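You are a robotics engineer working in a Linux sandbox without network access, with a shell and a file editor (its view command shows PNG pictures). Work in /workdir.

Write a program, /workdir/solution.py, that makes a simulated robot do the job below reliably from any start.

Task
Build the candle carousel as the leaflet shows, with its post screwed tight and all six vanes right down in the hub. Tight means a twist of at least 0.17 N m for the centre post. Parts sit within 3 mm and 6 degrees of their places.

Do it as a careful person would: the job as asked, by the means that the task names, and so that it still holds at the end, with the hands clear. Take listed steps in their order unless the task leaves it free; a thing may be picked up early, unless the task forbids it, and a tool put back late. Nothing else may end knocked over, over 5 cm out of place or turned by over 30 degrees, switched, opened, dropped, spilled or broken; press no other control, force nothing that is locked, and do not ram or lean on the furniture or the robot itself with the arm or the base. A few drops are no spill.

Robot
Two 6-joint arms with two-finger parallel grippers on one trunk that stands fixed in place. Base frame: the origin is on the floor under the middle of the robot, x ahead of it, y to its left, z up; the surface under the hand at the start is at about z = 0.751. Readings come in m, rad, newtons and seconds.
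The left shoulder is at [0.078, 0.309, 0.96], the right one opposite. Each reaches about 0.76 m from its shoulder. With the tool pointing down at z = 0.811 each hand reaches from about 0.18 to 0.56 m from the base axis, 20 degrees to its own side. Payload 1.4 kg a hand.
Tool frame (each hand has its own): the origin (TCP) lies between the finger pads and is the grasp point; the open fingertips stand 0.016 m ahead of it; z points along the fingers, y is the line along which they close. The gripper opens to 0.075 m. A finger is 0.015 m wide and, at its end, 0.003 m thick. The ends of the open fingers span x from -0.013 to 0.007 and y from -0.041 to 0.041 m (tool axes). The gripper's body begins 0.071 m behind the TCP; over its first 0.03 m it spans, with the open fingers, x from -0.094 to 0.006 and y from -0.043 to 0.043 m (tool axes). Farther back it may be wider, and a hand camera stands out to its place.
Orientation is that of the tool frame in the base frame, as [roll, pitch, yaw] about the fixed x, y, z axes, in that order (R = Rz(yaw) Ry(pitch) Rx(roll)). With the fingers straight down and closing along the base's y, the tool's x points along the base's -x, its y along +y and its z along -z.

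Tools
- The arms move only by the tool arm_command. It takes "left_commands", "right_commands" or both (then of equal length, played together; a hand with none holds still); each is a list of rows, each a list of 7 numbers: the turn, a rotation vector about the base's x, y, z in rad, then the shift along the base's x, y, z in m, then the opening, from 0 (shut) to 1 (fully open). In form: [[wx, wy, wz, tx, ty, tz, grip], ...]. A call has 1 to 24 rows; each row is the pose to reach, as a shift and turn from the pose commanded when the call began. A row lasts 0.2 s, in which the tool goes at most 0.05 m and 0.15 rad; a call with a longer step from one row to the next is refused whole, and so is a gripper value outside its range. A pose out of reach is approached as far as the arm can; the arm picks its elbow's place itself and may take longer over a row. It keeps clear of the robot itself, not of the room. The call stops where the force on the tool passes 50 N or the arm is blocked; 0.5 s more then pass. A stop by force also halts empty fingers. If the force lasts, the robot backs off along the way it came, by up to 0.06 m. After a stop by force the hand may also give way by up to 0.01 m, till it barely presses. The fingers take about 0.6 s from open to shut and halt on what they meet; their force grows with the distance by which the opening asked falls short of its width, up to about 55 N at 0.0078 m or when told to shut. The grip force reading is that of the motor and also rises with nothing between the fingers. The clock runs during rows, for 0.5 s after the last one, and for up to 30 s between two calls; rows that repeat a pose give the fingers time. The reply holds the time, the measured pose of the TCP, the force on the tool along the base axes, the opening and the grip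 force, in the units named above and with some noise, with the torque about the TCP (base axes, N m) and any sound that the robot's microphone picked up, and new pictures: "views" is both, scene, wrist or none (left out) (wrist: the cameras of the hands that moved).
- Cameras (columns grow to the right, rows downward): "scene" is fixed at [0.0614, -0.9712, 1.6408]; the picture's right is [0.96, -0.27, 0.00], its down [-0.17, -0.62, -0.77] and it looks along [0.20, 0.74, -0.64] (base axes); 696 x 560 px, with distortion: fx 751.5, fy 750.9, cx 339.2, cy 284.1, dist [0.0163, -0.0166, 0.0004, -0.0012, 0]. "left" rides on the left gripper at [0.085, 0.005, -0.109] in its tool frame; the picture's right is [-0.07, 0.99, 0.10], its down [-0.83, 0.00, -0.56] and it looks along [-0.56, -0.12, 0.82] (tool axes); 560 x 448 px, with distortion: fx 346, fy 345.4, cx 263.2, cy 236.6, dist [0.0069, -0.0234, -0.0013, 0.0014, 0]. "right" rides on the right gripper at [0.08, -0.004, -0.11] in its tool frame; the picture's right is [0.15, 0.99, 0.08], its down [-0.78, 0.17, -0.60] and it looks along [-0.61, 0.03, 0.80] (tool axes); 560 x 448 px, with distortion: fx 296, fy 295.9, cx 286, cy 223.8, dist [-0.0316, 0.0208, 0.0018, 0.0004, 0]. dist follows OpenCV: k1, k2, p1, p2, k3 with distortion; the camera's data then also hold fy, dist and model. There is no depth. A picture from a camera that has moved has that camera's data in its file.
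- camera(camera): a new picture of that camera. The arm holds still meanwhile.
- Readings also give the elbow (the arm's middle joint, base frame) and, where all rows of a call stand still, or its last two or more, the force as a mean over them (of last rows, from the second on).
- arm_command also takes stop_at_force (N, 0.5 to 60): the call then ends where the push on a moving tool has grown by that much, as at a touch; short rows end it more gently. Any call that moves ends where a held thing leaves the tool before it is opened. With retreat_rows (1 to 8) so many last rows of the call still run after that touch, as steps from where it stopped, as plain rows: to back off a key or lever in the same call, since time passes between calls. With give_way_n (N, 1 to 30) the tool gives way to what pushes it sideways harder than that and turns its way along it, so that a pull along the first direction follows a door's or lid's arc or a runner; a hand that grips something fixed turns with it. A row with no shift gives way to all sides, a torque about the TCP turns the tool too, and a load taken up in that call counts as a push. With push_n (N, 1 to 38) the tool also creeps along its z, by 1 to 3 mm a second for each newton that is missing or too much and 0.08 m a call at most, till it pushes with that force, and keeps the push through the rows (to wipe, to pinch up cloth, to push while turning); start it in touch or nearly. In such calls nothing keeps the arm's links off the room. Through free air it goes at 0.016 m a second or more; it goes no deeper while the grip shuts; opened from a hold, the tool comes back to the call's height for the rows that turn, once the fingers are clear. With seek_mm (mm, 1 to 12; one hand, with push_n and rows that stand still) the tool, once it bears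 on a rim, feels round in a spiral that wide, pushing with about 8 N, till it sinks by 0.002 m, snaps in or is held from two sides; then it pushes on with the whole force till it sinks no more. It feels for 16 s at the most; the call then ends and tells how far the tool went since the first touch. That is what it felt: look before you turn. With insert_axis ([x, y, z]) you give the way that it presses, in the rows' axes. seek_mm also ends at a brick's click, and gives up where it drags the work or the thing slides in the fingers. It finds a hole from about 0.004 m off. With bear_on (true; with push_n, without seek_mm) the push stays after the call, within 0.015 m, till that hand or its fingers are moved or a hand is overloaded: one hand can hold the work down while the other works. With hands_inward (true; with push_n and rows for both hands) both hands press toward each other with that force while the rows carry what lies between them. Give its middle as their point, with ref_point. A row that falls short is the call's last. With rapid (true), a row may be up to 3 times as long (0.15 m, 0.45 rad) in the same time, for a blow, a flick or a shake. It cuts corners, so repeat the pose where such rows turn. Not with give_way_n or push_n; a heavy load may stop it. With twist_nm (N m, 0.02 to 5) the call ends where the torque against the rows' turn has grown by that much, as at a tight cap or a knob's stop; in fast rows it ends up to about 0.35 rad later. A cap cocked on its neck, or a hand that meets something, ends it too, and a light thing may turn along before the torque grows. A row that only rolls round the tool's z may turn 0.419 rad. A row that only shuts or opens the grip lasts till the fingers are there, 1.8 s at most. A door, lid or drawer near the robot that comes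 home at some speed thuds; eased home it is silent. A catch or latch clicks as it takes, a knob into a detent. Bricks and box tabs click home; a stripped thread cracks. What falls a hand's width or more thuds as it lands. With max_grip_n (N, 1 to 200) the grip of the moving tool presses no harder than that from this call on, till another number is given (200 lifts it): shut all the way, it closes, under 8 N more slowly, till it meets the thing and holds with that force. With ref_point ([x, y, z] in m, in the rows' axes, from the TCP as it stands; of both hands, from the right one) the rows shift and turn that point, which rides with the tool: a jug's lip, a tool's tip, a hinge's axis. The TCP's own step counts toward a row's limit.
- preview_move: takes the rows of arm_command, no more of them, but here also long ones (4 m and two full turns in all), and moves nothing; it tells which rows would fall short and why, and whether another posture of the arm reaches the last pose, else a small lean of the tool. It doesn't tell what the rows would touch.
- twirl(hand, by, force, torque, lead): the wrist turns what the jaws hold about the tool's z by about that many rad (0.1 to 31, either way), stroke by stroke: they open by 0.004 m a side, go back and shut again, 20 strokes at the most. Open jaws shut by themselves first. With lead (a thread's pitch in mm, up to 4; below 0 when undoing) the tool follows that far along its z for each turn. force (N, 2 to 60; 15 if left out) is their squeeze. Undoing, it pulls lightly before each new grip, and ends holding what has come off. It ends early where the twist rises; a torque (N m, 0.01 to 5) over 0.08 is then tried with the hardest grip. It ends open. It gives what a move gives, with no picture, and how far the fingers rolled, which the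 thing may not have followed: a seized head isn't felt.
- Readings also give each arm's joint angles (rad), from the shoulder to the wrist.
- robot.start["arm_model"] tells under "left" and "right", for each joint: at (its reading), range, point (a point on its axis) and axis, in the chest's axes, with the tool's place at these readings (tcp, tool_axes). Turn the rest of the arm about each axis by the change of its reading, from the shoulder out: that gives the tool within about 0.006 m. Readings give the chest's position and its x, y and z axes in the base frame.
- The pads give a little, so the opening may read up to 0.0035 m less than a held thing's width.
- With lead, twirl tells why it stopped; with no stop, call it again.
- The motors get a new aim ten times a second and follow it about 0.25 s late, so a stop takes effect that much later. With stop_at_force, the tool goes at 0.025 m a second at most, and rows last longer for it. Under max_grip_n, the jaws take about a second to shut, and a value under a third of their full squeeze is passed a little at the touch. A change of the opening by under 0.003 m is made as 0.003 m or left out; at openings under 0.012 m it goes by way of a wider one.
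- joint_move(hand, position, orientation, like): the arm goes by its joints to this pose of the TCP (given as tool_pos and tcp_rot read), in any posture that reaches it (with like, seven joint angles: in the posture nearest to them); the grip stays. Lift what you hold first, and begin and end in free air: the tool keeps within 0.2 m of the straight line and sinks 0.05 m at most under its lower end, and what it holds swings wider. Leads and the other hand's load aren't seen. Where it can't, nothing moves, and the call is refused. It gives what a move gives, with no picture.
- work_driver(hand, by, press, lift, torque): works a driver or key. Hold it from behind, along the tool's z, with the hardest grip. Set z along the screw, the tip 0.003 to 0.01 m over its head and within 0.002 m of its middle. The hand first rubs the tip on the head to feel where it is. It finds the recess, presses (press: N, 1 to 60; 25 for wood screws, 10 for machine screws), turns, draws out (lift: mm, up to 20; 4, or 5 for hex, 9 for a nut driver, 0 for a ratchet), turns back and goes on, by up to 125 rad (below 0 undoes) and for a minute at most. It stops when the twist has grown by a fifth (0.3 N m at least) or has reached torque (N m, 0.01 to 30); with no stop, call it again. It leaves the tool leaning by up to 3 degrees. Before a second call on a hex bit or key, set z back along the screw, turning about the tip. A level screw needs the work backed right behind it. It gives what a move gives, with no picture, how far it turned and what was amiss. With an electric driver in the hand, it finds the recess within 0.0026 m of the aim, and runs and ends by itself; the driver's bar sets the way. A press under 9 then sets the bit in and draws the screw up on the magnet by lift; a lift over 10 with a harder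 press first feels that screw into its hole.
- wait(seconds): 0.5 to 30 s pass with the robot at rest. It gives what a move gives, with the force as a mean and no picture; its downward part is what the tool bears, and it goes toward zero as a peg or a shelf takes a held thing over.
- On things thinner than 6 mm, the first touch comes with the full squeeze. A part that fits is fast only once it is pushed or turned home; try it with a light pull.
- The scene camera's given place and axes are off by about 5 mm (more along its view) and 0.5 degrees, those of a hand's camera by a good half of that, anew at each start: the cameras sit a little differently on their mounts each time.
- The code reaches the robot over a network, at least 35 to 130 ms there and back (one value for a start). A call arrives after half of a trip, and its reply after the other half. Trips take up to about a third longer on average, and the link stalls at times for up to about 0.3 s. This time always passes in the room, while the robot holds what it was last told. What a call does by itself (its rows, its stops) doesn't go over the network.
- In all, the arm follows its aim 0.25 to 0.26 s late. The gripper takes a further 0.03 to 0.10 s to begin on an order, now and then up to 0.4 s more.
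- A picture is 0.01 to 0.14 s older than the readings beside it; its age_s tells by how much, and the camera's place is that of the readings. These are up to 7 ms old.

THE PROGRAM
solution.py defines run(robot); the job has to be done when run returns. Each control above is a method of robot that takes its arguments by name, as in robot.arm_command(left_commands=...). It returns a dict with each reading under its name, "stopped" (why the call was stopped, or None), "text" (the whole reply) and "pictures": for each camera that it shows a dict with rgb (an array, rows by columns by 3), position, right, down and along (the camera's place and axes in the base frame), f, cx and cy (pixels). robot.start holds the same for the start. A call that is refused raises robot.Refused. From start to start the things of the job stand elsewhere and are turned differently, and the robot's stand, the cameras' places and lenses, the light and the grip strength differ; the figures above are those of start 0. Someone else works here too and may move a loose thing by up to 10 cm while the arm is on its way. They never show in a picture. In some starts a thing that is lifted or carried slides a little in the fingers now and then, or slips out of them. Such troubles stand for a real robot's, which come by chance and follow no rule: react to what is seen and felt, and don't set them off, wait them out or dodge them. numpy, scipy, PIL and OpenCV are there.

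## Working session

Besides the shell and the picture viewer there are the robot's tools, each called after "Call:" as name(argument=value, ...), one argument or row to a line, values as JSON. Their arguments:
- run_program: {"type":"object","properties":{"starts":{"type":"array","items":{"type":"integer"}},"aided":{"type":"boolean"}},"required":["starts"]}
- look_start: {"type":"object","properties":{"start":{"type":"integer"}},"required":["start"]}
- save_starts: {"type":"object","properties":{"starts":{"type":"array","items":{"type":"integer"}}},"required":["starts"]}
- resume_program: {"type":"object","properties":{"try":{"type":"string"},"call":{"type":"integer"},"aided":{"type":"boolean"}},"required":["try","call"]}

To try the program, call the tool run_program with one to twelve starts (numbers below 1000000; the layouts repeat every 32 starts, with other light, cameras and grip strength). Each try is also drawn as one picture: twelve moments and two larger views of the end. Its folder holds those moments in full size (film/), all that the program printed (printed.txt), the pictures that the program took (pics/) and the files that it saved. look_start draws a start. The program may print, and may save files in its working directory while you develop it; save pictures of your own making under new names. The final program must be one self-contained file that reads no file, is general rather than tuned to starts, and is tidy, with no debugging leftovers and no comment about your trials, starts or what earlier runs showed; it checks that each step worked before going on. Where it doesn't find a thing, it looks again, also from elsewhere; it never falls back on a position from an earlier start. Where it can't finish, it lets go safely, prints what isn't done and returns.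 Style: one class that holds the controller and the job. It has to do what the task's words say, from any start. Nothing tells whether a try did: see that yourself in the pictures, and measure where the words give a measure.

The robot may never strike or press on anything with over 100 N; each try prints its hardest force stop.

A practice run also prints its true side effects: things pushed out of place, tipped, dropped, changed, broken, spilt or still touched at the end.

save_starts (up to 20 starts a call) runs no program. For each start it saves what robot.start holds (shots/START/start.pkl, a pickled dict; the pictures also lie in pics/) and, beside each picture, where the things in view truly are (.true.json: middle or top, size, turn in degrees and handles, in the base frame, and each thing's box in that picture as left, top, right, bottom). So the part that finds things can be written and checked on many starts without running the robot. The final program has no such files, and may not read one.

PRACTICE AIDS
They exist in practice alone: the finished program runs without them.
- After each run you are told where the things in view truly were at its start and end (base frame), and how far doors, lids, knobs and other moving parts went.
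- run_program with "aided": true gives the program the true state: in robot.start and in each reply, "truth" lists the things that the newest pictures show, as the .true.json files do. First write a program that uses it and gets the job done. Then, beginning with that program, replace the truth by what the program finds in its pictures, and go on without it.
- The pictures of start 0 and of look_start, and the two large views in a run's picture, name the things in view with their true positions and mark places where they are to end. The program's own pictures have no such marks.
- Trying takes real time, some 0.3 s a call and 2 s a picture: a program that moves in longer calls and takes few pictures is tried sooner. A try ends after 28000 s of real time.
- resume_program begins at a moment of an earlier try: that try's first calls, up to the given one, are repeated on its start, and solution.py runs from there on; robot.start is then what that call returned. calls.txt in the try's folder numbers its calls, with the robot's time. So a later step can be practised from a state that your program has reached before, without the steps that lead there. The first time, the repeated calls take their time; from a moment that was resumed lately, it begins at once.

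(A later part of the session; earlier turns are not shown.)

```bash
cd /workdir && ls && wc -l src/* && cat mk.sh x1.py lg ed.py
```

```text
__pycache__
bundle.py
core.py
dev.py
ed.py
fake.py
lg
mk.sh
mont.py
old
pics
runs
shots
sn.py
solution.py
src
start0
t1.py
t2.py
t3.py
t4.py
t5.py
tr.py
v
x1.py
x7.py
x8.py
  151 src/a_geom.py
   85 src/b_shapes.py
  256 src/c_vision.py
   73 src/d_room.py
   89 src/e_search.py
   41 src/f_grasps.py
  372 src/m_class.py
  251 src/n_survey.py
  184 src/o_hands.py
  351 src/p_job.py
 1853 total
#!/bin/sh
cd /workdir; cat src/[a-y]_*.py dev.py $1 > solution.py; python3 -m py_compile solution.py
def run(robot):
    go(robot,'032_start0/state_933.pkl',limit=2)
#!/bin/sh
# lg RUN [from-line] : log of a run
for d in /workdir/runs/${1:-$(ls /workdir/runs | tail -1 | cut -c1-3)}*; do echo "== $(basename $d)"; tail -n +${2:-1} $d/out.txt | cut -c1-200; done
import glob
def sub(a,b,n=1):
    F=[f for f in sorted(glob.glob('/workdir/src/*.py'))+['/workdir/dev.py'] if a in open(f).read()]
    assert len(F)==1,(F,a)
    s=open(F[0]).read();assert n!=1 or s.count(a)==1,(s.count(a),a);open(F[0],'w').write(s.replace(a,b))
def redef(name,new,cls=True):
    import re
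    ind='    ' if cls else ''
    for f in sorted(glob.glob('/workdir/src/*.py')):
        s=open(f).read();m=re.search(r'^(%s@staticmethod\n)?%sdef %s\(.*?\n(?=\n*(%s\S|\S|\Z))'%(ind,ind,name,ind),s,re.S|re.M)
        if m:open(f,'w').write(s[:m.start()]+new.strip('\n')+'\n'+s[m.end():] if new else s[:m.start()]+s[m.end():].lstrip('\n'));return
    raise KeyError(name)
```

```bash
cd /workdir && cat src/m_class.py
```

```text
# ---------------------------------------------------------------- the controller and the job

TABLE_GUESS = 0.751
TIGHT = 0.25
ATTEMPTS = 6
LEVERS = np.array([0.45, 0.45, 0.35, 0.25, 0.2, 0.12])
STIFFNESS = np.array([80, 80, 80, 10, 10, 10])
# Where a hand looks from: the arm's outward swing, its reach, the tool's lean and its turn.
TOUR = ((22, 0.31, 5, 0), (-18, 0.29, 0, 75), (-28, 0.32, 8, 0), (-25, 0.43, 16, 0),
        (-12, 0.45, 15, 80), (3, 0.41, 13, 0), (15, 0.45, 15, -70), (15, 0.29, 0, -80))
FIXTURES = ("leaflet", "post board", "vane board")
PERIODS = {"base": 90 * DEG, "hub": 60 * DEG}
FRICTION_LAG = np.array([2.9, 5.4, 5, 4.6, 4.4, 4.6]) * 1e-3
DITHER = np.array([7, 12.5, -12, 11, 10, 10]) * 1e-3

# The leaflet's steps. Seats are in the host's frame; a part's foot enters so far above its seat. The tool's
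# lean against the part's axis is given as least, best and most; squeeze and pushes are in newtons.
FITS = {"post": Record(seats=shift([WASHER_TOP * Z]), foot=0, entry=STUD_TOP - WASHER_TOP, leans=(15, 27, 70),
                       play=1.5, squeeze=40, pushes=(4, 9, 30)),
        "candle": Record(seats=shift(CUPS + CUP_FLOOR * Z), foot=0, entry=CUP_TOP - CUP_FLOOR, leans=(37, 48, 70),
                         play=2.2, squeeze=22, pushes=(3, 8, 15, 22, 30)),
        "hub": Record(seats=shift([148.2 * Z]), foot=0, entry=17.8, leans=(10, 27, 70),
                      play=1.8, squeeze=30, pushes=(2, 5, 10)),
        "vane": Record(seats=pose(np.arange(6)[:, None] * 60 * DEG * Z) @ shift([SLOT_R, 0, HUB_TOP - SLOT_DEPTH + TAB_DEPTH]),
                       foot=-TAB_DEPTH, entry=SLOT_DEPTH, leans=(-8, 22, 32),
                       play=1.2, squeeze=200, pushes=(8, 15, 22, 28, 33, 38))}


class Setback(Exception):
    """A step didn't work out."""


class Carousel:
    """Drives the two arms and builds the carousel."""

    def __init__(self, robot):
        self.robot = robot
        self.reply = robot.start
        self.left, self.right = self.arms = [self.make_arm(side) for side in ("left", "right")]
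        self.set_scale(1.06 * MM)
        self.table, self.bench = TABLE_GUESS, None
        self.area = (PLACES[..., 0] > 0.25) & (abs(PLACES[..., 1]) < 0.4)
        self.fences = [block((0.2, -1, 0), (1, 1, self.table + 0.18)), block((0.62, -1, 0), (1, 1, self.table + 0.28))]
        self.base, self.hub = self.make_thing("base", shift(self.table * Z)), None
        self.things = []
        self.fitted = {kind: [] for kind in FITS}  # the seats that hold their parts
        self.started = None  # a part that stands in its seat but isn't home
        self.letdowns = []  # tool poses of grasps that failed
        self.chance = np.random.default_rng(0)

    def make_arm(self, side):
        start = self.robot.start
        axis, hinge = np.array(start["arm_model"][side]["point"][:2])
        arm = Record(side=side, shoulder=np.r_[axis[:2], hinge[2]] + start["chest position"], offsets=np.zeros(6),
                     sag=0.0, droop=np.zeros(6), opening=OPEN, load=None, aiming=None, astray=False,
                     white=np.ones(3, np.float32))
        arm.command, arm.meant = self.read_pose(arm), self.read_joints(arm)
        arm.told_mount = arm.mount = inv(arm.command) @ camera_pose(start["pictures"][side])
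        return arm

    def set_scale(self, scale):
        self.scale, self.shapes, self.blocks = scale, part_shapes(scale), part_blocks(scale)
        self.grasps = {kind: part_grasps(kind, self.blocks[kind], scale) for kind in SITES}

    def make_thing(self, kind, T):
        return Record(kind=kind, shape=self.shapes[kind], blocks=self.blocks[kind], T=T)

    def spot(self, thing, point):
        """Where a point of a part, in its nominal millimetres, lies."""
        return apply(thing.T, np.asarray(point) * self.scale)

    def other(self, arm):
        return self.right if arm is self.left else self.left

    # ------------------------------------------------------------ readings

    def read_pose(self, arm):
        turn = Rotation.from_euler("xyz", self.reply[arm.side + "_tcp_rot"]).as_rotvec()
        return pose(turn, self.reply[arm.side + "_tool_pos"])

    def width(self, arm):
        return max(self.reply[arm.side + "_width"], 0.0)

    @staticmethod
    def joint_errors(arm, q):
        """True less read joint angles: fixed offsets, and a sag that grows with each joint's lever."""
        _, elbow, knuckle, wrist = forward(arm.shoulder, q)
        elbow, knuckle, wrist = (norm((p - arm.shoulder)[..., :2], axis=-1) for p in (elbow, knuckle, wrist))
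        levers = np.stack([0 * wrist, wrist, wrist - elbow, wrist - knuckle, 0 * wrist, 0 * wrist], -1)
        return arm.offsets + arm.sag * levers

    def reached(self, arm, q):
        """Where the tool truly is at these joint readings."""
        return forward(arm.shoulder, q + self.joint_errors(arm, q))[0]

    def joints(self, arm, T):
        """The joint readings that put the tool truly at T, and their slack."""
        q = inverse(arm.shoulder, T)[0]
        reached = norm(forward(arm.shoulder, q)[0][..., :3, 3] - T[..., :3, 3], axis=-1) < 1e-4
        q = q - self.joint_errors(arm, q - arm.offsets)
        slack = np.minimum(np.minimum(q - JOINT_LOW, JOINT_HIGH - q).min(-1), (q[..., 2] - 0.5) / 2)
        return q, np.where(reached, slack, -1.0)

    def read_joints(self, arm):
        return inverse(arm.shoulder, self.read_pose(arm))[0]

    def tool(self, arm):
        return self.reached(arm, self.read_joints(arm))

    def aim(self, arm):
        """Where the tool is meant to be."""
        return self.reached(arm, arm.meant)

    # ------------------------------------------------------------ moving

    def send(self, arm, rows, **options):
        """Sends rows to one arm."""
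        self.reply = self.robot.arm_command(**{arm.side + "_commands": rows}, **options)
        if arm.load:
            arm.load.T = self.tool(arm) @ arm.hold
        if self.reply["stopped"] or "short by" in self.reply["text"]:
            arm.astray, arm.meant = True, self.read_joints(arm)
            raise Setback(self.reply["stopped"] or f"the {arm.side} arm fell short")

    def steady(self, arm):
        """Tells an arm that ended short of its rows to stay where it is, so that its command is known again."""
        if arm.astray:
            arm.command, arm.meant = self.read_pose(arm), self.read_joints(arm)
            place, turn, like = (self.reply[f"{arm.side}_{key}"] for key in ("tool_pos", "tcp_rot", "joint angles"))
            self.reply = self.robot.joint_move(hand=arm.side, position=place, orientation=turn, like=like)
            arm.astray = False

    def play(self, arm, rows, opening=None, extra=0.0):
        """Leads the joints through these angles; extra is added to the command alone, to shake or to push."""
        arm.opening = arm.opening if opening is None else opening
        sent = rows - arm.droop + extra
        lead_in = self.spaced(arm, [inverse(arm.shoulder, arm.command)[0], sent[0]], 1.1)[:-1]
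        poses = forward(arm.shoulder, np.vstack([lead_in, sent]).clip(JOINT_LOW - 0.02, JOINT_HIGH + 0.02))[0]
        while len(poses):
            turns = twist(poses @ inv(arm.command))[:, :3]
            count = min(24, np.argmax(np.r_[norm(turns, axis=1) > 2.8, True]))
            commands = np.c_[turns, poses[:, :3, 3] - arm.command[:3, 3], np.full(len(poses), arm.opening / OPEN)]
            self.send(arm, commands[:count].tolist())
            arm.command, poses = poses[count - 1], poses[count:]
        arm.meant = rows[-1]

    @staticmethod
    def give(arm, poses):
        """How far the joints give, at each pose, for each newton with which the load is pressed down."""
        levers = np.asarray(poses)[:, :3, :3] @ (arm.hold[:3, 3] if arm.load else 0 * Z)
        return np.array([jacobian(arm.shoulder, q) @ np.r_[np.cross(lever, -Z), -Z] / STIFFNESS
                         for q, lever in zip(inverse(arm.shoulder, np.asarray(poses))[0], levers)])

    def follow(self, arm, poses, shake=0.0, press=0.0, lead=0.0):
        """Leads the tool through true poses, pressing its load down by so many newtons.

        Against the joints' friction, shake dithers them and lead aims ahead of each by its lag.
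        """
        q, slack = self.joints(arm, np.asarray(poses))
        if slack.min() < -0.02:
            raise Setback(f"the {arm.side} arm can't reach where it has to go")
        ahead = lead * FRICTION_LAG * np.tanh(8 * unit(np.diff(q, axis=0, prepend=[arm.meant])))
        dither = ((-1.0) ** np.arange(len(q)) * shake)[:, None] * DITHER
        self.play(arm, q, extra=ahead + dither + np.reshape(press, (-1, 1)) * self.give(arm, poses))

    def glide(self, arm, goal, pace, shake=0.0):
        """Goes straight to the goal, by pace metres a row."""
        start = self.aim(arm)
        count = int(apart(start, goal, 8 * pace / DEG, pace / MM)) + 1
        self.follow(arm, between(start, goal, np.arange(1, count + 1) / count), shake, lead=1 - shake / 2)

    def settle(self, arm, goal, within):
        """Comes to rest exactly at a goal close by: backs off and comes again, learning how the joints droop."""
        back, point = goal @ shift(-0.005 * Z), 0 * Z
        if arm.load:
            back, point = shift(0.005 * Z) @ goal, arm.hold[:3, 3]
        q, behind = self.joints(arm, np.array([goal, back]))[0]
        sides = np.where(behind - q < -0.001, -1, 1)
        behind = q + sides * abs(behind - q).clip(0.007)
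        for gain in (0.7, 0.5, 0.4, 0.3, 0.3, 0.3, 0.3, 0.3):
            rows = np.vstack([np.linspace(arm.meant, behind, 4)[1:], np.linspace(behind, q, 8)])
            self.play(arm, rows, extra=np.repeat([0.7, -1], [4, 7])[:, None] * sides * FRICTION_LAG)
            if norm((apply(self.tool(arm), point) - apply(goal, point)) * [1, 1, 0.4]) < within:
                break
            arm.droop = (arm.droop + gain * (self.read_joints(arm) - arm.meant)).clip(-0.02, 0.02)

    def grip(self, arm, opening, force=None):
        """Moves the fingers alone and tells how far apart they end."""
        arm.opening, options = opening, {"max_grip_n": force} if force else {}
        self.send(arm, [[0] * 6 + [opening / OPEN]] * (7 if force else 4), **options)
        return self.width(arm)

    def arm_balls(self, arm, q, opening=None, loaded=True):
        """The arm, with what it holds, as balls at true joint angles: their places and radii."""
        T, elbow, knuckle, wrist = forward(arm.shoulder, q)
        balls = hand_balls(max(arm.opening, self.width(arm)) if opening is None else opening, arm.mount)
        if arm.load and loaded:
            dots = apply(arm.hold, block_dots(arm.load.blocks))
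            balls = np.vstack([balls, np.c_[dots, np.zeros(len(dots))]])
        hand = balls[:, :3] @ np.swapaxes(T[:, :3, :3], 1, 2) + T[:, None, :3, 3]
        across = np.c_[-np.sin(q[:, 0]), np.cos(q[:, 0]), 0 * q[:, 0]]
        motor = wrist + 0.055 * unit(np.cross(wrist - knuckle, across))
        links = np.stack([motor, (wrist + knuckle) / 2, *np.linspace(knuckle, elbow, 6)], 1)
        return np.concatenate([hand, links], 1), np.r_[balls[:, 3], [0.04] * 8]

    def arm_blocks(self, arm, T):
        """The arm as an obstacle, with its tool at T."""
        wide = self.width(arm) / 2
        hand = [block((-.03, -wide - .009, -.02), (.006, wide + .009, .016)),
                block((-.095, -wide - .028, -.092), (.008, wide + .028, -.02)),
                block((-.08, -.045, -.2), (0, .045, -.06)), block((0, -.025, -.145), (.115, .025, -.098))]
        places, radii = self.arm_balls(arm, inverse(arm.shoulder, T)[0][None], loaded=False)
        return placed(hand, T) + [column(r, p[2] - r, p[2] + r, p) for p, r in zip(places[0, -8:], radii[-8:] + 0.01)]

    def obstacles(self, arm, skip=()):
        blocks = [block((-1, -2, 0), (2, 2, self.table)), column(0.06, 0, 2, (-0.04, 0)),
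                  block((-0.1, -0.48, 0), (0.155, 0.48, arm.shoulder[2] - 0.085)),
                  column(0.06, 0, arm.shoulder[2] + 0.1, arm.shoulder), *self.fences]
        for thing in self.things:
            if not any(thing is t for t in (arm.load, *skip)):
                blocks += placed(thing.blocks, thing.T)
        return blocks + self.arm_blocks(self.other(arm), self.aim(self.other(arm)))

    def clearance(self, arm, poses, opening=None, skip=(), loaded=True, blocks=None):
        """How far the arm stays from everything at each of these tool poses (up to 0.04 m)."""
        if len(poses) == 0:
            return np.zeros(0)
        places, radii = self.arm_balls(arm, inverse(arm.shoulder, poses)[0], opening, loaded)
        blocks = self.obstacles(arm, skip) if blocks is None else blocks
        return np.minimum(*[(distance(blocks, places[:, group], far) - radii[group]).min(1)
                            for group, far in ((radii <= 0, 0.04), (radii > 0, 0.08))])

    def travel(self, arm, goal, opening=None):
        """Goes to the goal by a way that keeps well clear of everything."""
        rows = self.spaced(arm, self.route(arm, goal, max(arm.opening, self.width(arm), opening or 0)))
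        self.play(arm, np.vstack([rows, rows[-1]]), opening)

    def route(self, arm, goal, opening):
        """Corners of a clear way, as joint angles: two trees of ways grow from its ends till they meet."""
        ends, blocks = np.array([self.aim(arm), goal]), self.obstacles(arm)
        rooms = self.clearance(arm, ends, opening, blocks=blocks)

        def advance(a, b):
            q = np.linspace(a, b, int(norm((b - a) * LEVERS) / 0.01) + 2)
            poses = self.reached(arm, q)
            gone = norm(poses[:, None, :3, 3] - ends[:, :3, 3], axis=2)
            wanted = np.minimum(0.024, (rooms - 0.003 + 0.15 * gone).min(1))
            tight = self.clearance(arm, poses, opening, blocks=blocks) < wanted
            return q[max(np.argmax(tight) - 2, 0)] if tight.any() else b

        def grow(tree, target):
            way = min(tree, key=lambda way: norm((way[-1] - target) * LEVERS))
            tree.append(way + [advance(way[-1], target)])
            return tree[-1][-1]

        roots = self.joints(arm, ends)[0]
        trees, chance = [[[q]] for q in roots], self.chance
        hints = [roots[0], roots[1]] + [self.raised(arm, T, up * unit(Z - back * T[:3, 2]))
                                        for up in (0.05, 0.11, 0.18) for back in (0, 1, 9) for T in ends]
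        for k in range(500):
            tree = trees[k % 2]
            middle = chance.dirichlet([1, 0.4]) @ [tree[chance.integers(len(tree))][-1], self.parked(arm)]
            target = hints[k] if k < len(hints) else middle + chance.normal(0, 0.06, 6) / LEVERS
            tip = grow(tree, target.clip(JOINT_LOW, JOINT_HIGH))
            if grow(trees[1 - k % 2], tip) is tip:
                break
        else:
            raise Setback(f"no clear way for the {arm.side} arm")
        rest, way = trees[0][-1][1:] + trees[1][-1][-2::-1], [roots[0]]
        while rest:
            k = next((k for k in range(len(rest) - 1, 0, -1) if advance(way[-1], rest[k]) is rest[k]), 0)
            way, rest = way + [rest[k]], rest[k + 1:]
        return way

    def raised(self, arm, T, by):
        """Joint angles for T shifted this far, drawn toward the shoulder as far as the reach demands."""
        inward = unit((arm.shoulder - T[:3, 3]) * [1, 1, 0])
        back, lean = grid(np.arange(0, 0.21, 0.02), np.arange(0, 0.7, 0.15)).T
        poses = pose(lean[:, None] * np.cross(Z, inward)) @ T
        poses[:, :3, 3] = T[:3, 3] + by + back[:, None] * inward
        q, slack = self.joints(arm, poses)
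        return q[np.argmin(back + 0.2 * lean + 9 * (slack < 0.02))].clip(JOINT_LOW + 0.02, JOINT_HIGH - 0.02)

    @staticmethod
    def spaced(arm, route, pace=1.0):
        """Rows along a route of joint angles, each no longer than the robot takes."""
        dense = np.vstack([np.linspace(a, b, 12) for a, b in zip(route, route[1:])])
        T = forward(arm.shoulder, dense)[0]
        steps = twist(inv(T[:-1]) @ T[1:])
        gone = np.r_[0, np.cumsum(np.maximum(norm(steps[:, :3], axis=1) / 0.13, norm(steps[:, 3:], axis=1) / 0.035))]
        at = np.linspace(0, gone[-1], int(gone[-1] / pace) + 2)[1:]
        return np.stack([np.interp(at, gone, column_) for column_ in dense.T], 1)

    @staticmethod
    def parked(arm):
        """Joint angles for waiting: drawn back, or with a load, high over the table."""
        swing, upper, elbow = (0.1, 0.4, 1.05) if arm.load else (0.45, -0.1, 1.75)
        return np.array([np.sign(arm.shoulder[1]) * swing, upper, elbow, 1.2, 0, 0])

    def park(self, arm):
        if norm(arm.meant - self.parked(arm)) > 0.01:
            self.travel(arm, self.reached(arm, self.parked(arm)))

    # ------------------------------------------------------------ looking

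    def look(self, arm):
        """A new picture from the hand's camera, with its true pose and the grippers that may hide things."""
        view = make_view(self.robot.camera(camera=arm.side)["pictures"][arm.side], arm.white)
        view.arm, view.told, view.opening = arm, view.T @ inv(arm.told_mount), self.width(arm)
        other = self.other(arm)
        view.hands = [Record(shape=gripper_shape(view.opening)),
                      Record(shape=gripper_shape(self.width(other)), T=self.tool(other))]
        self.place_view(view)
        if arm.load:
            arm.load.T = view.tool @ arm.hold
        return view

    def place_view(self, view):
        view.tool = view.hands[0].T = self.reached(view.arm, inverse(view.arm.shoulder, view.told)[0])
        view.T = view.tool @ view.arm.mount

    def viewpoints(self, arm, target, ranges, leans=range(-15, 50, 15), gaze=20):
        """Reachable tool poses from which the camera sees the target, gaze degrees off the fingers' line."""
        yaw, ahead, aside, far = grid(np.arange(-105, 106, 15) * DEG, np.array(leans) * DEG,
                                      np.arange(-45, 46, 15) * DEG, ranges).T
        poses = hand_turn(heading(target - arm.shoulder), ahead) @ pose(aside[:, None] * X) @ pose(yaw[:, None] * Z)
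        seen_at = arm.mount[:3, 3] + far[:, None] * [-np.sin(gaze * DEG), 0, np.cos(gaze * DEG)]
        poses = shift(target) @ poses @ shift(-seen_at)
        return poses[self.joints(arm, poses)[1] > 0.06]

    def choose(self, arm, poses, costs, room=0.02, **options):
        """The cheapest of the poses that leaves this much room."""
        for batch in np.array_split(poses[np.argsort(costs)], len(poses) // 60 + 1):
            clear = batch[self.clearance(arm, batch, **options) > room]
            if len(clear):
                return clear[0]
        raise Setback(f"no room for the {arm.side} arm")

    def watch(self, arm, target, height, sweep):
        """Takes this arm's camera to where it sees the target freely, across the other camera's line of sight.

        It looks down by about height degrees, and keeps clear of the other tool's sweep.
        """
        other = self.other(arm)
        poses = np.vstack([self.viewpoints(arm, target, [0.17, 0.21, 0.26, 0.32], range(0, 100, 12), gaze)
                           for gaze in (10, 22)])
        toward = (poses @ arm.mount)[:, :3, 3] - target
        crossing = heading(toward) - heading((self.aim(other) @ other.mount)[:3, 3] - target)
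        costs = (abs(angle(toward, Z) - (90 - height) * DEG) + 3 * (1 - abs(np.sin(crossing)))
                 + 4 * norm(toward, axis=1) + angle(-toward, (poses @ arm.mount)[:, :3, 2])
                 + 0.5 * norm((self.joints(arm, poses)[0] - arm.meant) * LEVERS, axis=1))
        lines = target + unit(toward)[:, None] * np.arange(0.02, 0.2, 0.008)[:, None]
        costs += 100 * (0.008 - distance(self.obstacles(arm, [other.load])[1:], lines, 0.008).min(1))
        blocks = self.obstacles(arm) + [b for T in sweep for b in self.arm_blocks(other, T)]
        self.travel(arm, self.choose(arm, poses, costs, 0.024, opening=OPEN, blocks=blocks), OPEN)

    def find_fingers(self, arm, views):
        """Corrects the camera's place on the hand, and its white balance, by the look of the open fingers."""
        places, greys = [], []
        for view in views:
            fingers = Record(shape=view.hands[0].shape, T=view.tool, doubt=doubt(0.06, 0.06, 3))
            fit([Record(**{**vars(view), "hands": []})], [fingers])
            places.append(twist(inv(fingers.T) @ view.tool))
            inside = cv2.erode(silhouette(view, [fingers], "dark"), np.ones((9, 9), np.uint8))
            greys.append(np.median(view.rgb[inside > 0], axis=0))
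        arm.seen_mount = arm.mount = pose(*np.median(places, axis=0).reshape(2, 3)) @ arm.mount
        grey = np.mean(greys, axis=0)
        arm.white = (grey / grey.mean()).astype(np.float32)
        for view in views:
            view.maps = colour_maps(view.rgb, arm.white)
            self.place_view(view)
```

```bash
cd /workdir && cat src/o_hands.py src/f_grasps.py
```

```text
    # ------------------------------------------------------------ taking hold and letting go

    def rate(self, arm, stops, opening, skip=(), least=0.007):
        """Cost of passing through the stops (each one tool pose per way): the tighter reach and room, the higher."""
        slack = self.joints(arm, np.array(stops))[1].min(0)
        costs, within, blocks = np.full(len(slack), np.inf), slack > 0.03, self.obstacles(arm, skip)
        room = np.min([self.clearance(arm, T[within], opening, loaded=False, blocks=blocks) for T in stops], axis=0)
        costs[within] = np.where(room > least, 0.05 / slack[within] + 0.012 / room.clip(least, 0.025), np.inf)
        return costs

    def best_grasp(self, offers, moves=()):
        """The cheapest grasp on offer (arm, thing, grasps) by which the thing can make these moves; None if none can."""
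        best = Record(cost=np.inf)
        for arm, thing, grasps in offers:
            poses = thing.T @ grasps.T
            costs = grasps.costs + self.rate(arm, [poses, poses @ shift(-HOVER * Z)], grasps.opening)
            for T in self.letdowns:
                costs += 3 * np.exp(-apart(T, poses, 30, 30) ** 2)
            fair = costs < best.cost
            if len(moves) and fair.any():
                costs[fair] += self.rate(arm, [move @ poses[fair] for move in moves], grasps.width, [thing]) / 2
            k = costs.argmin()
            if costs[k] < best.cost:
                best = Record(cost=costs[k], arm=arm, thing=thing, T=grasps.T[k], width=grasps.width,
                              opening=grasps.opening, final=grasps.costs[k] < RELAY)
        return best if best.cost < np.inf else None

    def locate(self, arm, thing):
        """Sees exactly where the thing is, as this arm reckons."""
        view, start, tries = self.look(arm), thing.T, []
        thing.doubt = doubt(0.7, 6, 8, 4) if thing is self.base else doubt(4, 6, 8, 5)
        for reach in (0, 30):
            thing.T = start
            slide_onto(view, thing, thing.shape.pieces[0].stuff, reach)
            if self.refine([view], thing, ROUGH):
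                tries.append(dict(vars(thing)))
        vars(thing).update(max(tries, key=lambda t: t["support"], default={"T": start}))
        self.log = view, start  # dev
        if not tries:
            raise Setback(f"the {thing.kind} isn't where it was seen")

    def reach_for(self, offers, moves=()):
        """Puts open fingers round the best of the offers, looking on the way; returns the grasp."""
        for _ in range(2):
            grasp = self.best_grasp(offers, moves)
            if not grasp:
                raise Setback(f"no hand can take hold of the {offers[0][1].kind}")
            arm, thing = grasp.arm, grasp.thing
            arm.aiming = thing.T @ grasp.T
            self.travel(arm, arm.aiming @ shift(-HOVER * Z), grasp.opening)
            self.locate(arm, thing)
            if apart(arm.aiming, thing.T @ grasp.T, 5, 10) < 1:
                break
            offers = [offer for offer in offers if offer[0] is arm and offer[1] is thing]
        self.glide(arm, thing.T @ grasp.T @ shift(-0.02 * Z), 0.004)
        self.locate(arm, thing)
        self.glide(arm, thing.T @ grasp.T @ shift(-0.01 * Z), 0.003)
        self.settle(arm, thing.T @ grasp.T, 0.8 * MM)
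        if norm((self.tool(arm) - self.aim(arm))[:3, 3]) > 3 * MM:
            raise Setback(f"the fingers don't get round the {thing.kind}")
        return grasp

    def holds(self, arm):
        return max(arm.grasp.width - 4 * MM, 0.4 * MM) < self.width(arm) < arm.grasp.width + 2 * MM

    def take(self, grasp, squeeze):
        """Closes the fingers on the thing."""
        arm = grasp.arm
        arm.grasp = grasp
        self.grip(arm, 0, squeeze)
        if not self.holds(arm):
            self.grip(arm, grasp.opening)
            raise Setback(f"the fingers missed the {grasp.thing.kind}")
        arm.load, arm.hold = grasp.thing, inv(self.tool(arm)) @ grasp.thing.T

    def let_go(self, arm, play=0.009):
        """Opens the fingers a little and draws the hand back."""
        if arm.opening == 0:
            self.grip(arm, min(self.width(arm) + play + 1.5 * MM, OPEN))
        arm.load = arm.aiming = None
        poses = self.aim(arm) @ shift(np.linspace(-0.001, -0.035, 13)[:, None] * Z)
        count = np.argmax(np.r_[self.joints(arm, poses)[1] < -0.015, True])
        if count:
            self.follow(arm, poses[:count], lead=1)
        arm.droop = np.zeros(6)

    def see_hold(self, arm):
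        """Sees that the load sits between the fingers as it was taken, or else how it has slid."""
        view, part, tries = self.look(arm), arm.load, []
        self.log = view, part.T  # dev
        for spreads, passes, bonus in ((doubt(0.5, 0.5, 0.5), FINE, 0.15), (doubt(10, 5, 4), ROUGH[:1] + ROUGH, 0)):
            part.T, part.doubt = view.tool @ arm.hold, spreads
            if self.holds(arm) and self.refine([view], part, passes):
                tries.append((part.match + bonus, part.T))
        if not tries:
            raise Setback(f"the {part.kind} isn't in the fingers as it was taken")
        part.T = max(tries, key=lambda t: t[0])[1]
        arm.hold = inv(view.tool) @ part.T

    def offers(self, arms, parts):
        """All grasps of loose parts; those by which the arm can also fit the part cost least."""
        result, kind = [], parts[0].kind
        (first, *rest), (least, best, most) = self.grasps[kind], FITS[kind].leans
        for arm in arms:
            toward = heading(self.base.T[:3, 3] - arm.shoulder)
            seat = self.seats(kind)[0] if kind == "vane" else shift(self.seats(kind)[0, 2, 3] * Z)
            seats = pose((toward - first.yaw * DEG)[:, None] * Z, self.base.T[:3, 3]) @ seat
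            seats[:, 2, 3] += self.host(kind).T[2, 3] - self.base.T[2, 3]
            slack = self.joints(arm, shift([[0 * Z], [0.035 * Z]]) @ seats @ first.T)[1].min(0)
            fits = (first.lean >= least) & (first.lean <= most) & (slack > 0.08) & np.isfinite(first.costs)
            costs = np.where(fits, abs(first.lean - best) / 40 + 0.1 / slack.clip(0.08), first.costs)
            costs += 1.5 * (kind == "vane") * (first.yaw > 0)  # that way round, the blade hides the hub
            families = [Record(**{**vars(first), "costs": costs})] + rest
            result += [(arm, part, grasps) for grasps in families for part in parts]
        return result

    def pick(self, kind):
        """Picks up the loose part of this kind that is easiest to get; returns the arm."""
        parts = [thing for thing in self.things if thing.kind == kind and thing not in self.stand()]
        if not parts:
            raise Setback(f"no loose {kind} is in sight")
        free = [part for part in parts if not self.covered(part)]
        offers, moves = self.offers(self.arms, free or parts), [shift(LIFT * Z)]
        grasp = self.best_grasp(offers, moves)
        if grasp and kind == "vane":
            self.turn_hub(*((grasp.arm, grasp.T) if grasp.final else (self.other(grasp.arm), HAND_DOWN)), 62)
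        grasp = self.reach_for(offers, moves)
        arm, start = grasp.arm, self.aim(grasp.arm)
        self.take(grasp, min(FITS[kind].squeeze, 40))
        grasp.thing.rest = grasp.thing.T
        for height in (LIFT / 2, LIFT):
            self.glide(arm, shift(height * Z) @ start, 0.0016, shake=0.3)
            if self.aim(arm)[2, 3] - self.tool(arm)[2, 3] > 0.008:
                self.glide(arm, start, 0.002, shake=0.3)
                self.grip(arm, grasp.opening)
                raise Setback(f"the {kind} sticks")
        self.see_hold(arm)
        arm.aiming = None
        return arm

    def covered(self, part):
        """Whether another loose part lies over this one."""
        blocks = [b for other in self.around(part) if other.kind in SITES for b in placed(other.blocks, other.T)]
        dots = apply(part.T, block_dots(part.blocks, 0.006))
        return distance(blocks, dots + np.arange(0.006, LIFT, 0.002)[:, None, None] * Z, 0.001).min() < 0

    def hand_over(self, giver):
        """Holds the load out over the table, where the other hand takes it by a better grasp; returns that arm."""
        taker, part, meant = self.other(giver), giver.load, giver.meant
        offers, place = self.offers([taker], [part]), self.base.T[:3, 3] * [1, 0, 1] + 0.32 * Z
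        yaw, lean, roll = grid([-25, 0, 25], [30, 55, 80], np.arange(-90, 91, 30)).T * DEG
        poses = shift(place) @ hand_turn(heading(place - giver.shoulder) + yaw, lean) @ pose(roll[:, None] * Z)
        poses = poses[self.joints(giver, poses)[1] > 0.08]
        poses, costs = poses[self.clearance(giver, poses) > 0.025], []
        for T in poses:
            giver.meant, part.T = self.joints(giver, T)[0], T @ giver.hold
            costs.append(getattr(self.best_grasp(offers), "cost", np.inf))
        giver.meant, part.T = meant, self.tool(giver) @ giver.hold
        if not np.isfinite(costs).any():
            raise Setback(f"the {part.kind} can't be handed over")
        self.travel(giver, poses[np.argmin(costs)])
        self.settle(giver, self.aim(giver), 2 * MM)
        self.see_hold(giver)
        self.take(self.reach_for(offers), min(FITS[part.kind].squeeze, 40))
        self.let_go(giver, 0.018)
        self.park(giver)
        self.see_hold(taker)
        taker.aiming = None
        return taker

    def put_down(self, arm):
        """Sets the load down on a free spot of the table, the way up that it was found."""
        part = arm.load
        places = PLACES[::8, ::8][self.area[::8, ::8]]
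        places = places[(apply(inv(self.bench), places)[:, 0] > 0.08) & (norm(places - arm.shoulder * [1, 1, 0], axis=1) < 0.6)]
        lie = shift(-part.rest[:3, 3]) @ part.rest
        lie[2, 3] = self.table - apply(lie, block_dots(part.blocks))[:, 2].min()
        poses = (pose(np.arange(12)[:, None, None] * 30 * DEG * Z, places) @ lie @ inv(arm.hold)).reshape(-1, 4, 4)
        slack = self.joints(arm, poses)[1]
        above = self.choose(arm, shift(0.02 * Z) @ poses[slack > 0.08], -slack[slack > 0.08], 0.019)
        self.travel(arm, above)
        self.glide(arm, shift(-0.021 * Z) @ above, 0.001)
        self.let_go(arm, 0.018)

# ---------------------------------------------------------------- grasps

HAND_DOWN = pose(np.pi * Y)
HOVER, LIFT = 0.045, 0.035
RELAY = 4.0

# Where the fingers may close: place, roll of their closing line about x, width, depth between them, cost.
SITES = {"post": [((0, 0, 104), 0, 2 * POST_R, 9, 2 * RELAY), ((0, 0, 50), 0, 13, 6, RELAY)],
         "candle": [((0, 0, 57), 0, 2 * CANDLE_R, 9, 2 * RELAY), ((0, 0, 14), 0, 2 * CANDLE_R, 4, RELAY)],
         "hub": [((0, 0, 15), 0, 2 * HUB_R, 7, RELAY)],
         "vane": [((8, 0, 2), 0, 3.8, 5, 2 * RELAY), ((24, 0, 0), 0, 3.8, 3, RELAY + 0.5),
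                  ((24, 0, 0), 90, 2 * STEM_HALF, 3, RELAY + 0.5), ((74, 0, 0), 30, 42.1, 6, RELAY),
                  ((68, 13, 7.5), 120, 2, 4, RELAY), ((68, -13, -7.5), 120, 2, 4, RELAY)]}


def hand_turn(yaw, pitch=0.0):
    """Tool orientations: fingers down, camera looking toward yaw, then leaned ahead."""
    yaw, pitch = (np.asarray(a, float)[..., None] for a in (yaw, pitch))
    return pose(yaw * Z) @ pose(-pitch * Y) @ HAND_DOWN


def make_grasps(site, scale, round_, leans=(-180, 179), play=0.018):
    """Tool poses that close on a site, in its part's frame; a round part can be taken from all sides."""
    place, roll, width, depth, cost = site
    yaw, lean = grid(np.arange(0, 360, 15 if round_ else 180), np.arange(leans[0], leans[1] + 1, 7.5)).T
    T = (pose(roll * DEG * X, np.array(place) * scale) @ hand_turn(yaw * DEG, lean * DEG)
         @ shift(np.array([0.3 * depth, 0, depth - 16]) * MM))
    return Record(T=T, yaw=yaw, lean=lean, costs=np.full(len(T), float(cost)), width=width * scale,
                  opening=min(width * scale + play, OPEN))


def part_grasps(kind, blocks, scale):
    """A loose part's grasps, site by site; those whose fingers would close on more than the site are barred."""
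    families, dots = [make_grasps(site, scale, kind != "vane") for site in SITES[kind]], block_dots(blocks, 0.005)
    for grasps in families:
        x, y, z = np.moveaxis((dots - grasps.T[:, None, :3, 3]) @ grasps.T[:, :3, :3], 2, 0) / MM
        caught = (z < 18) & (x < 7) & (x > 0.85 * z - 23) & (abs(y) > grasps.width / MM / 2 + 1)
        grasps.costs[caught.any(1)] = np.inf
    return families
```

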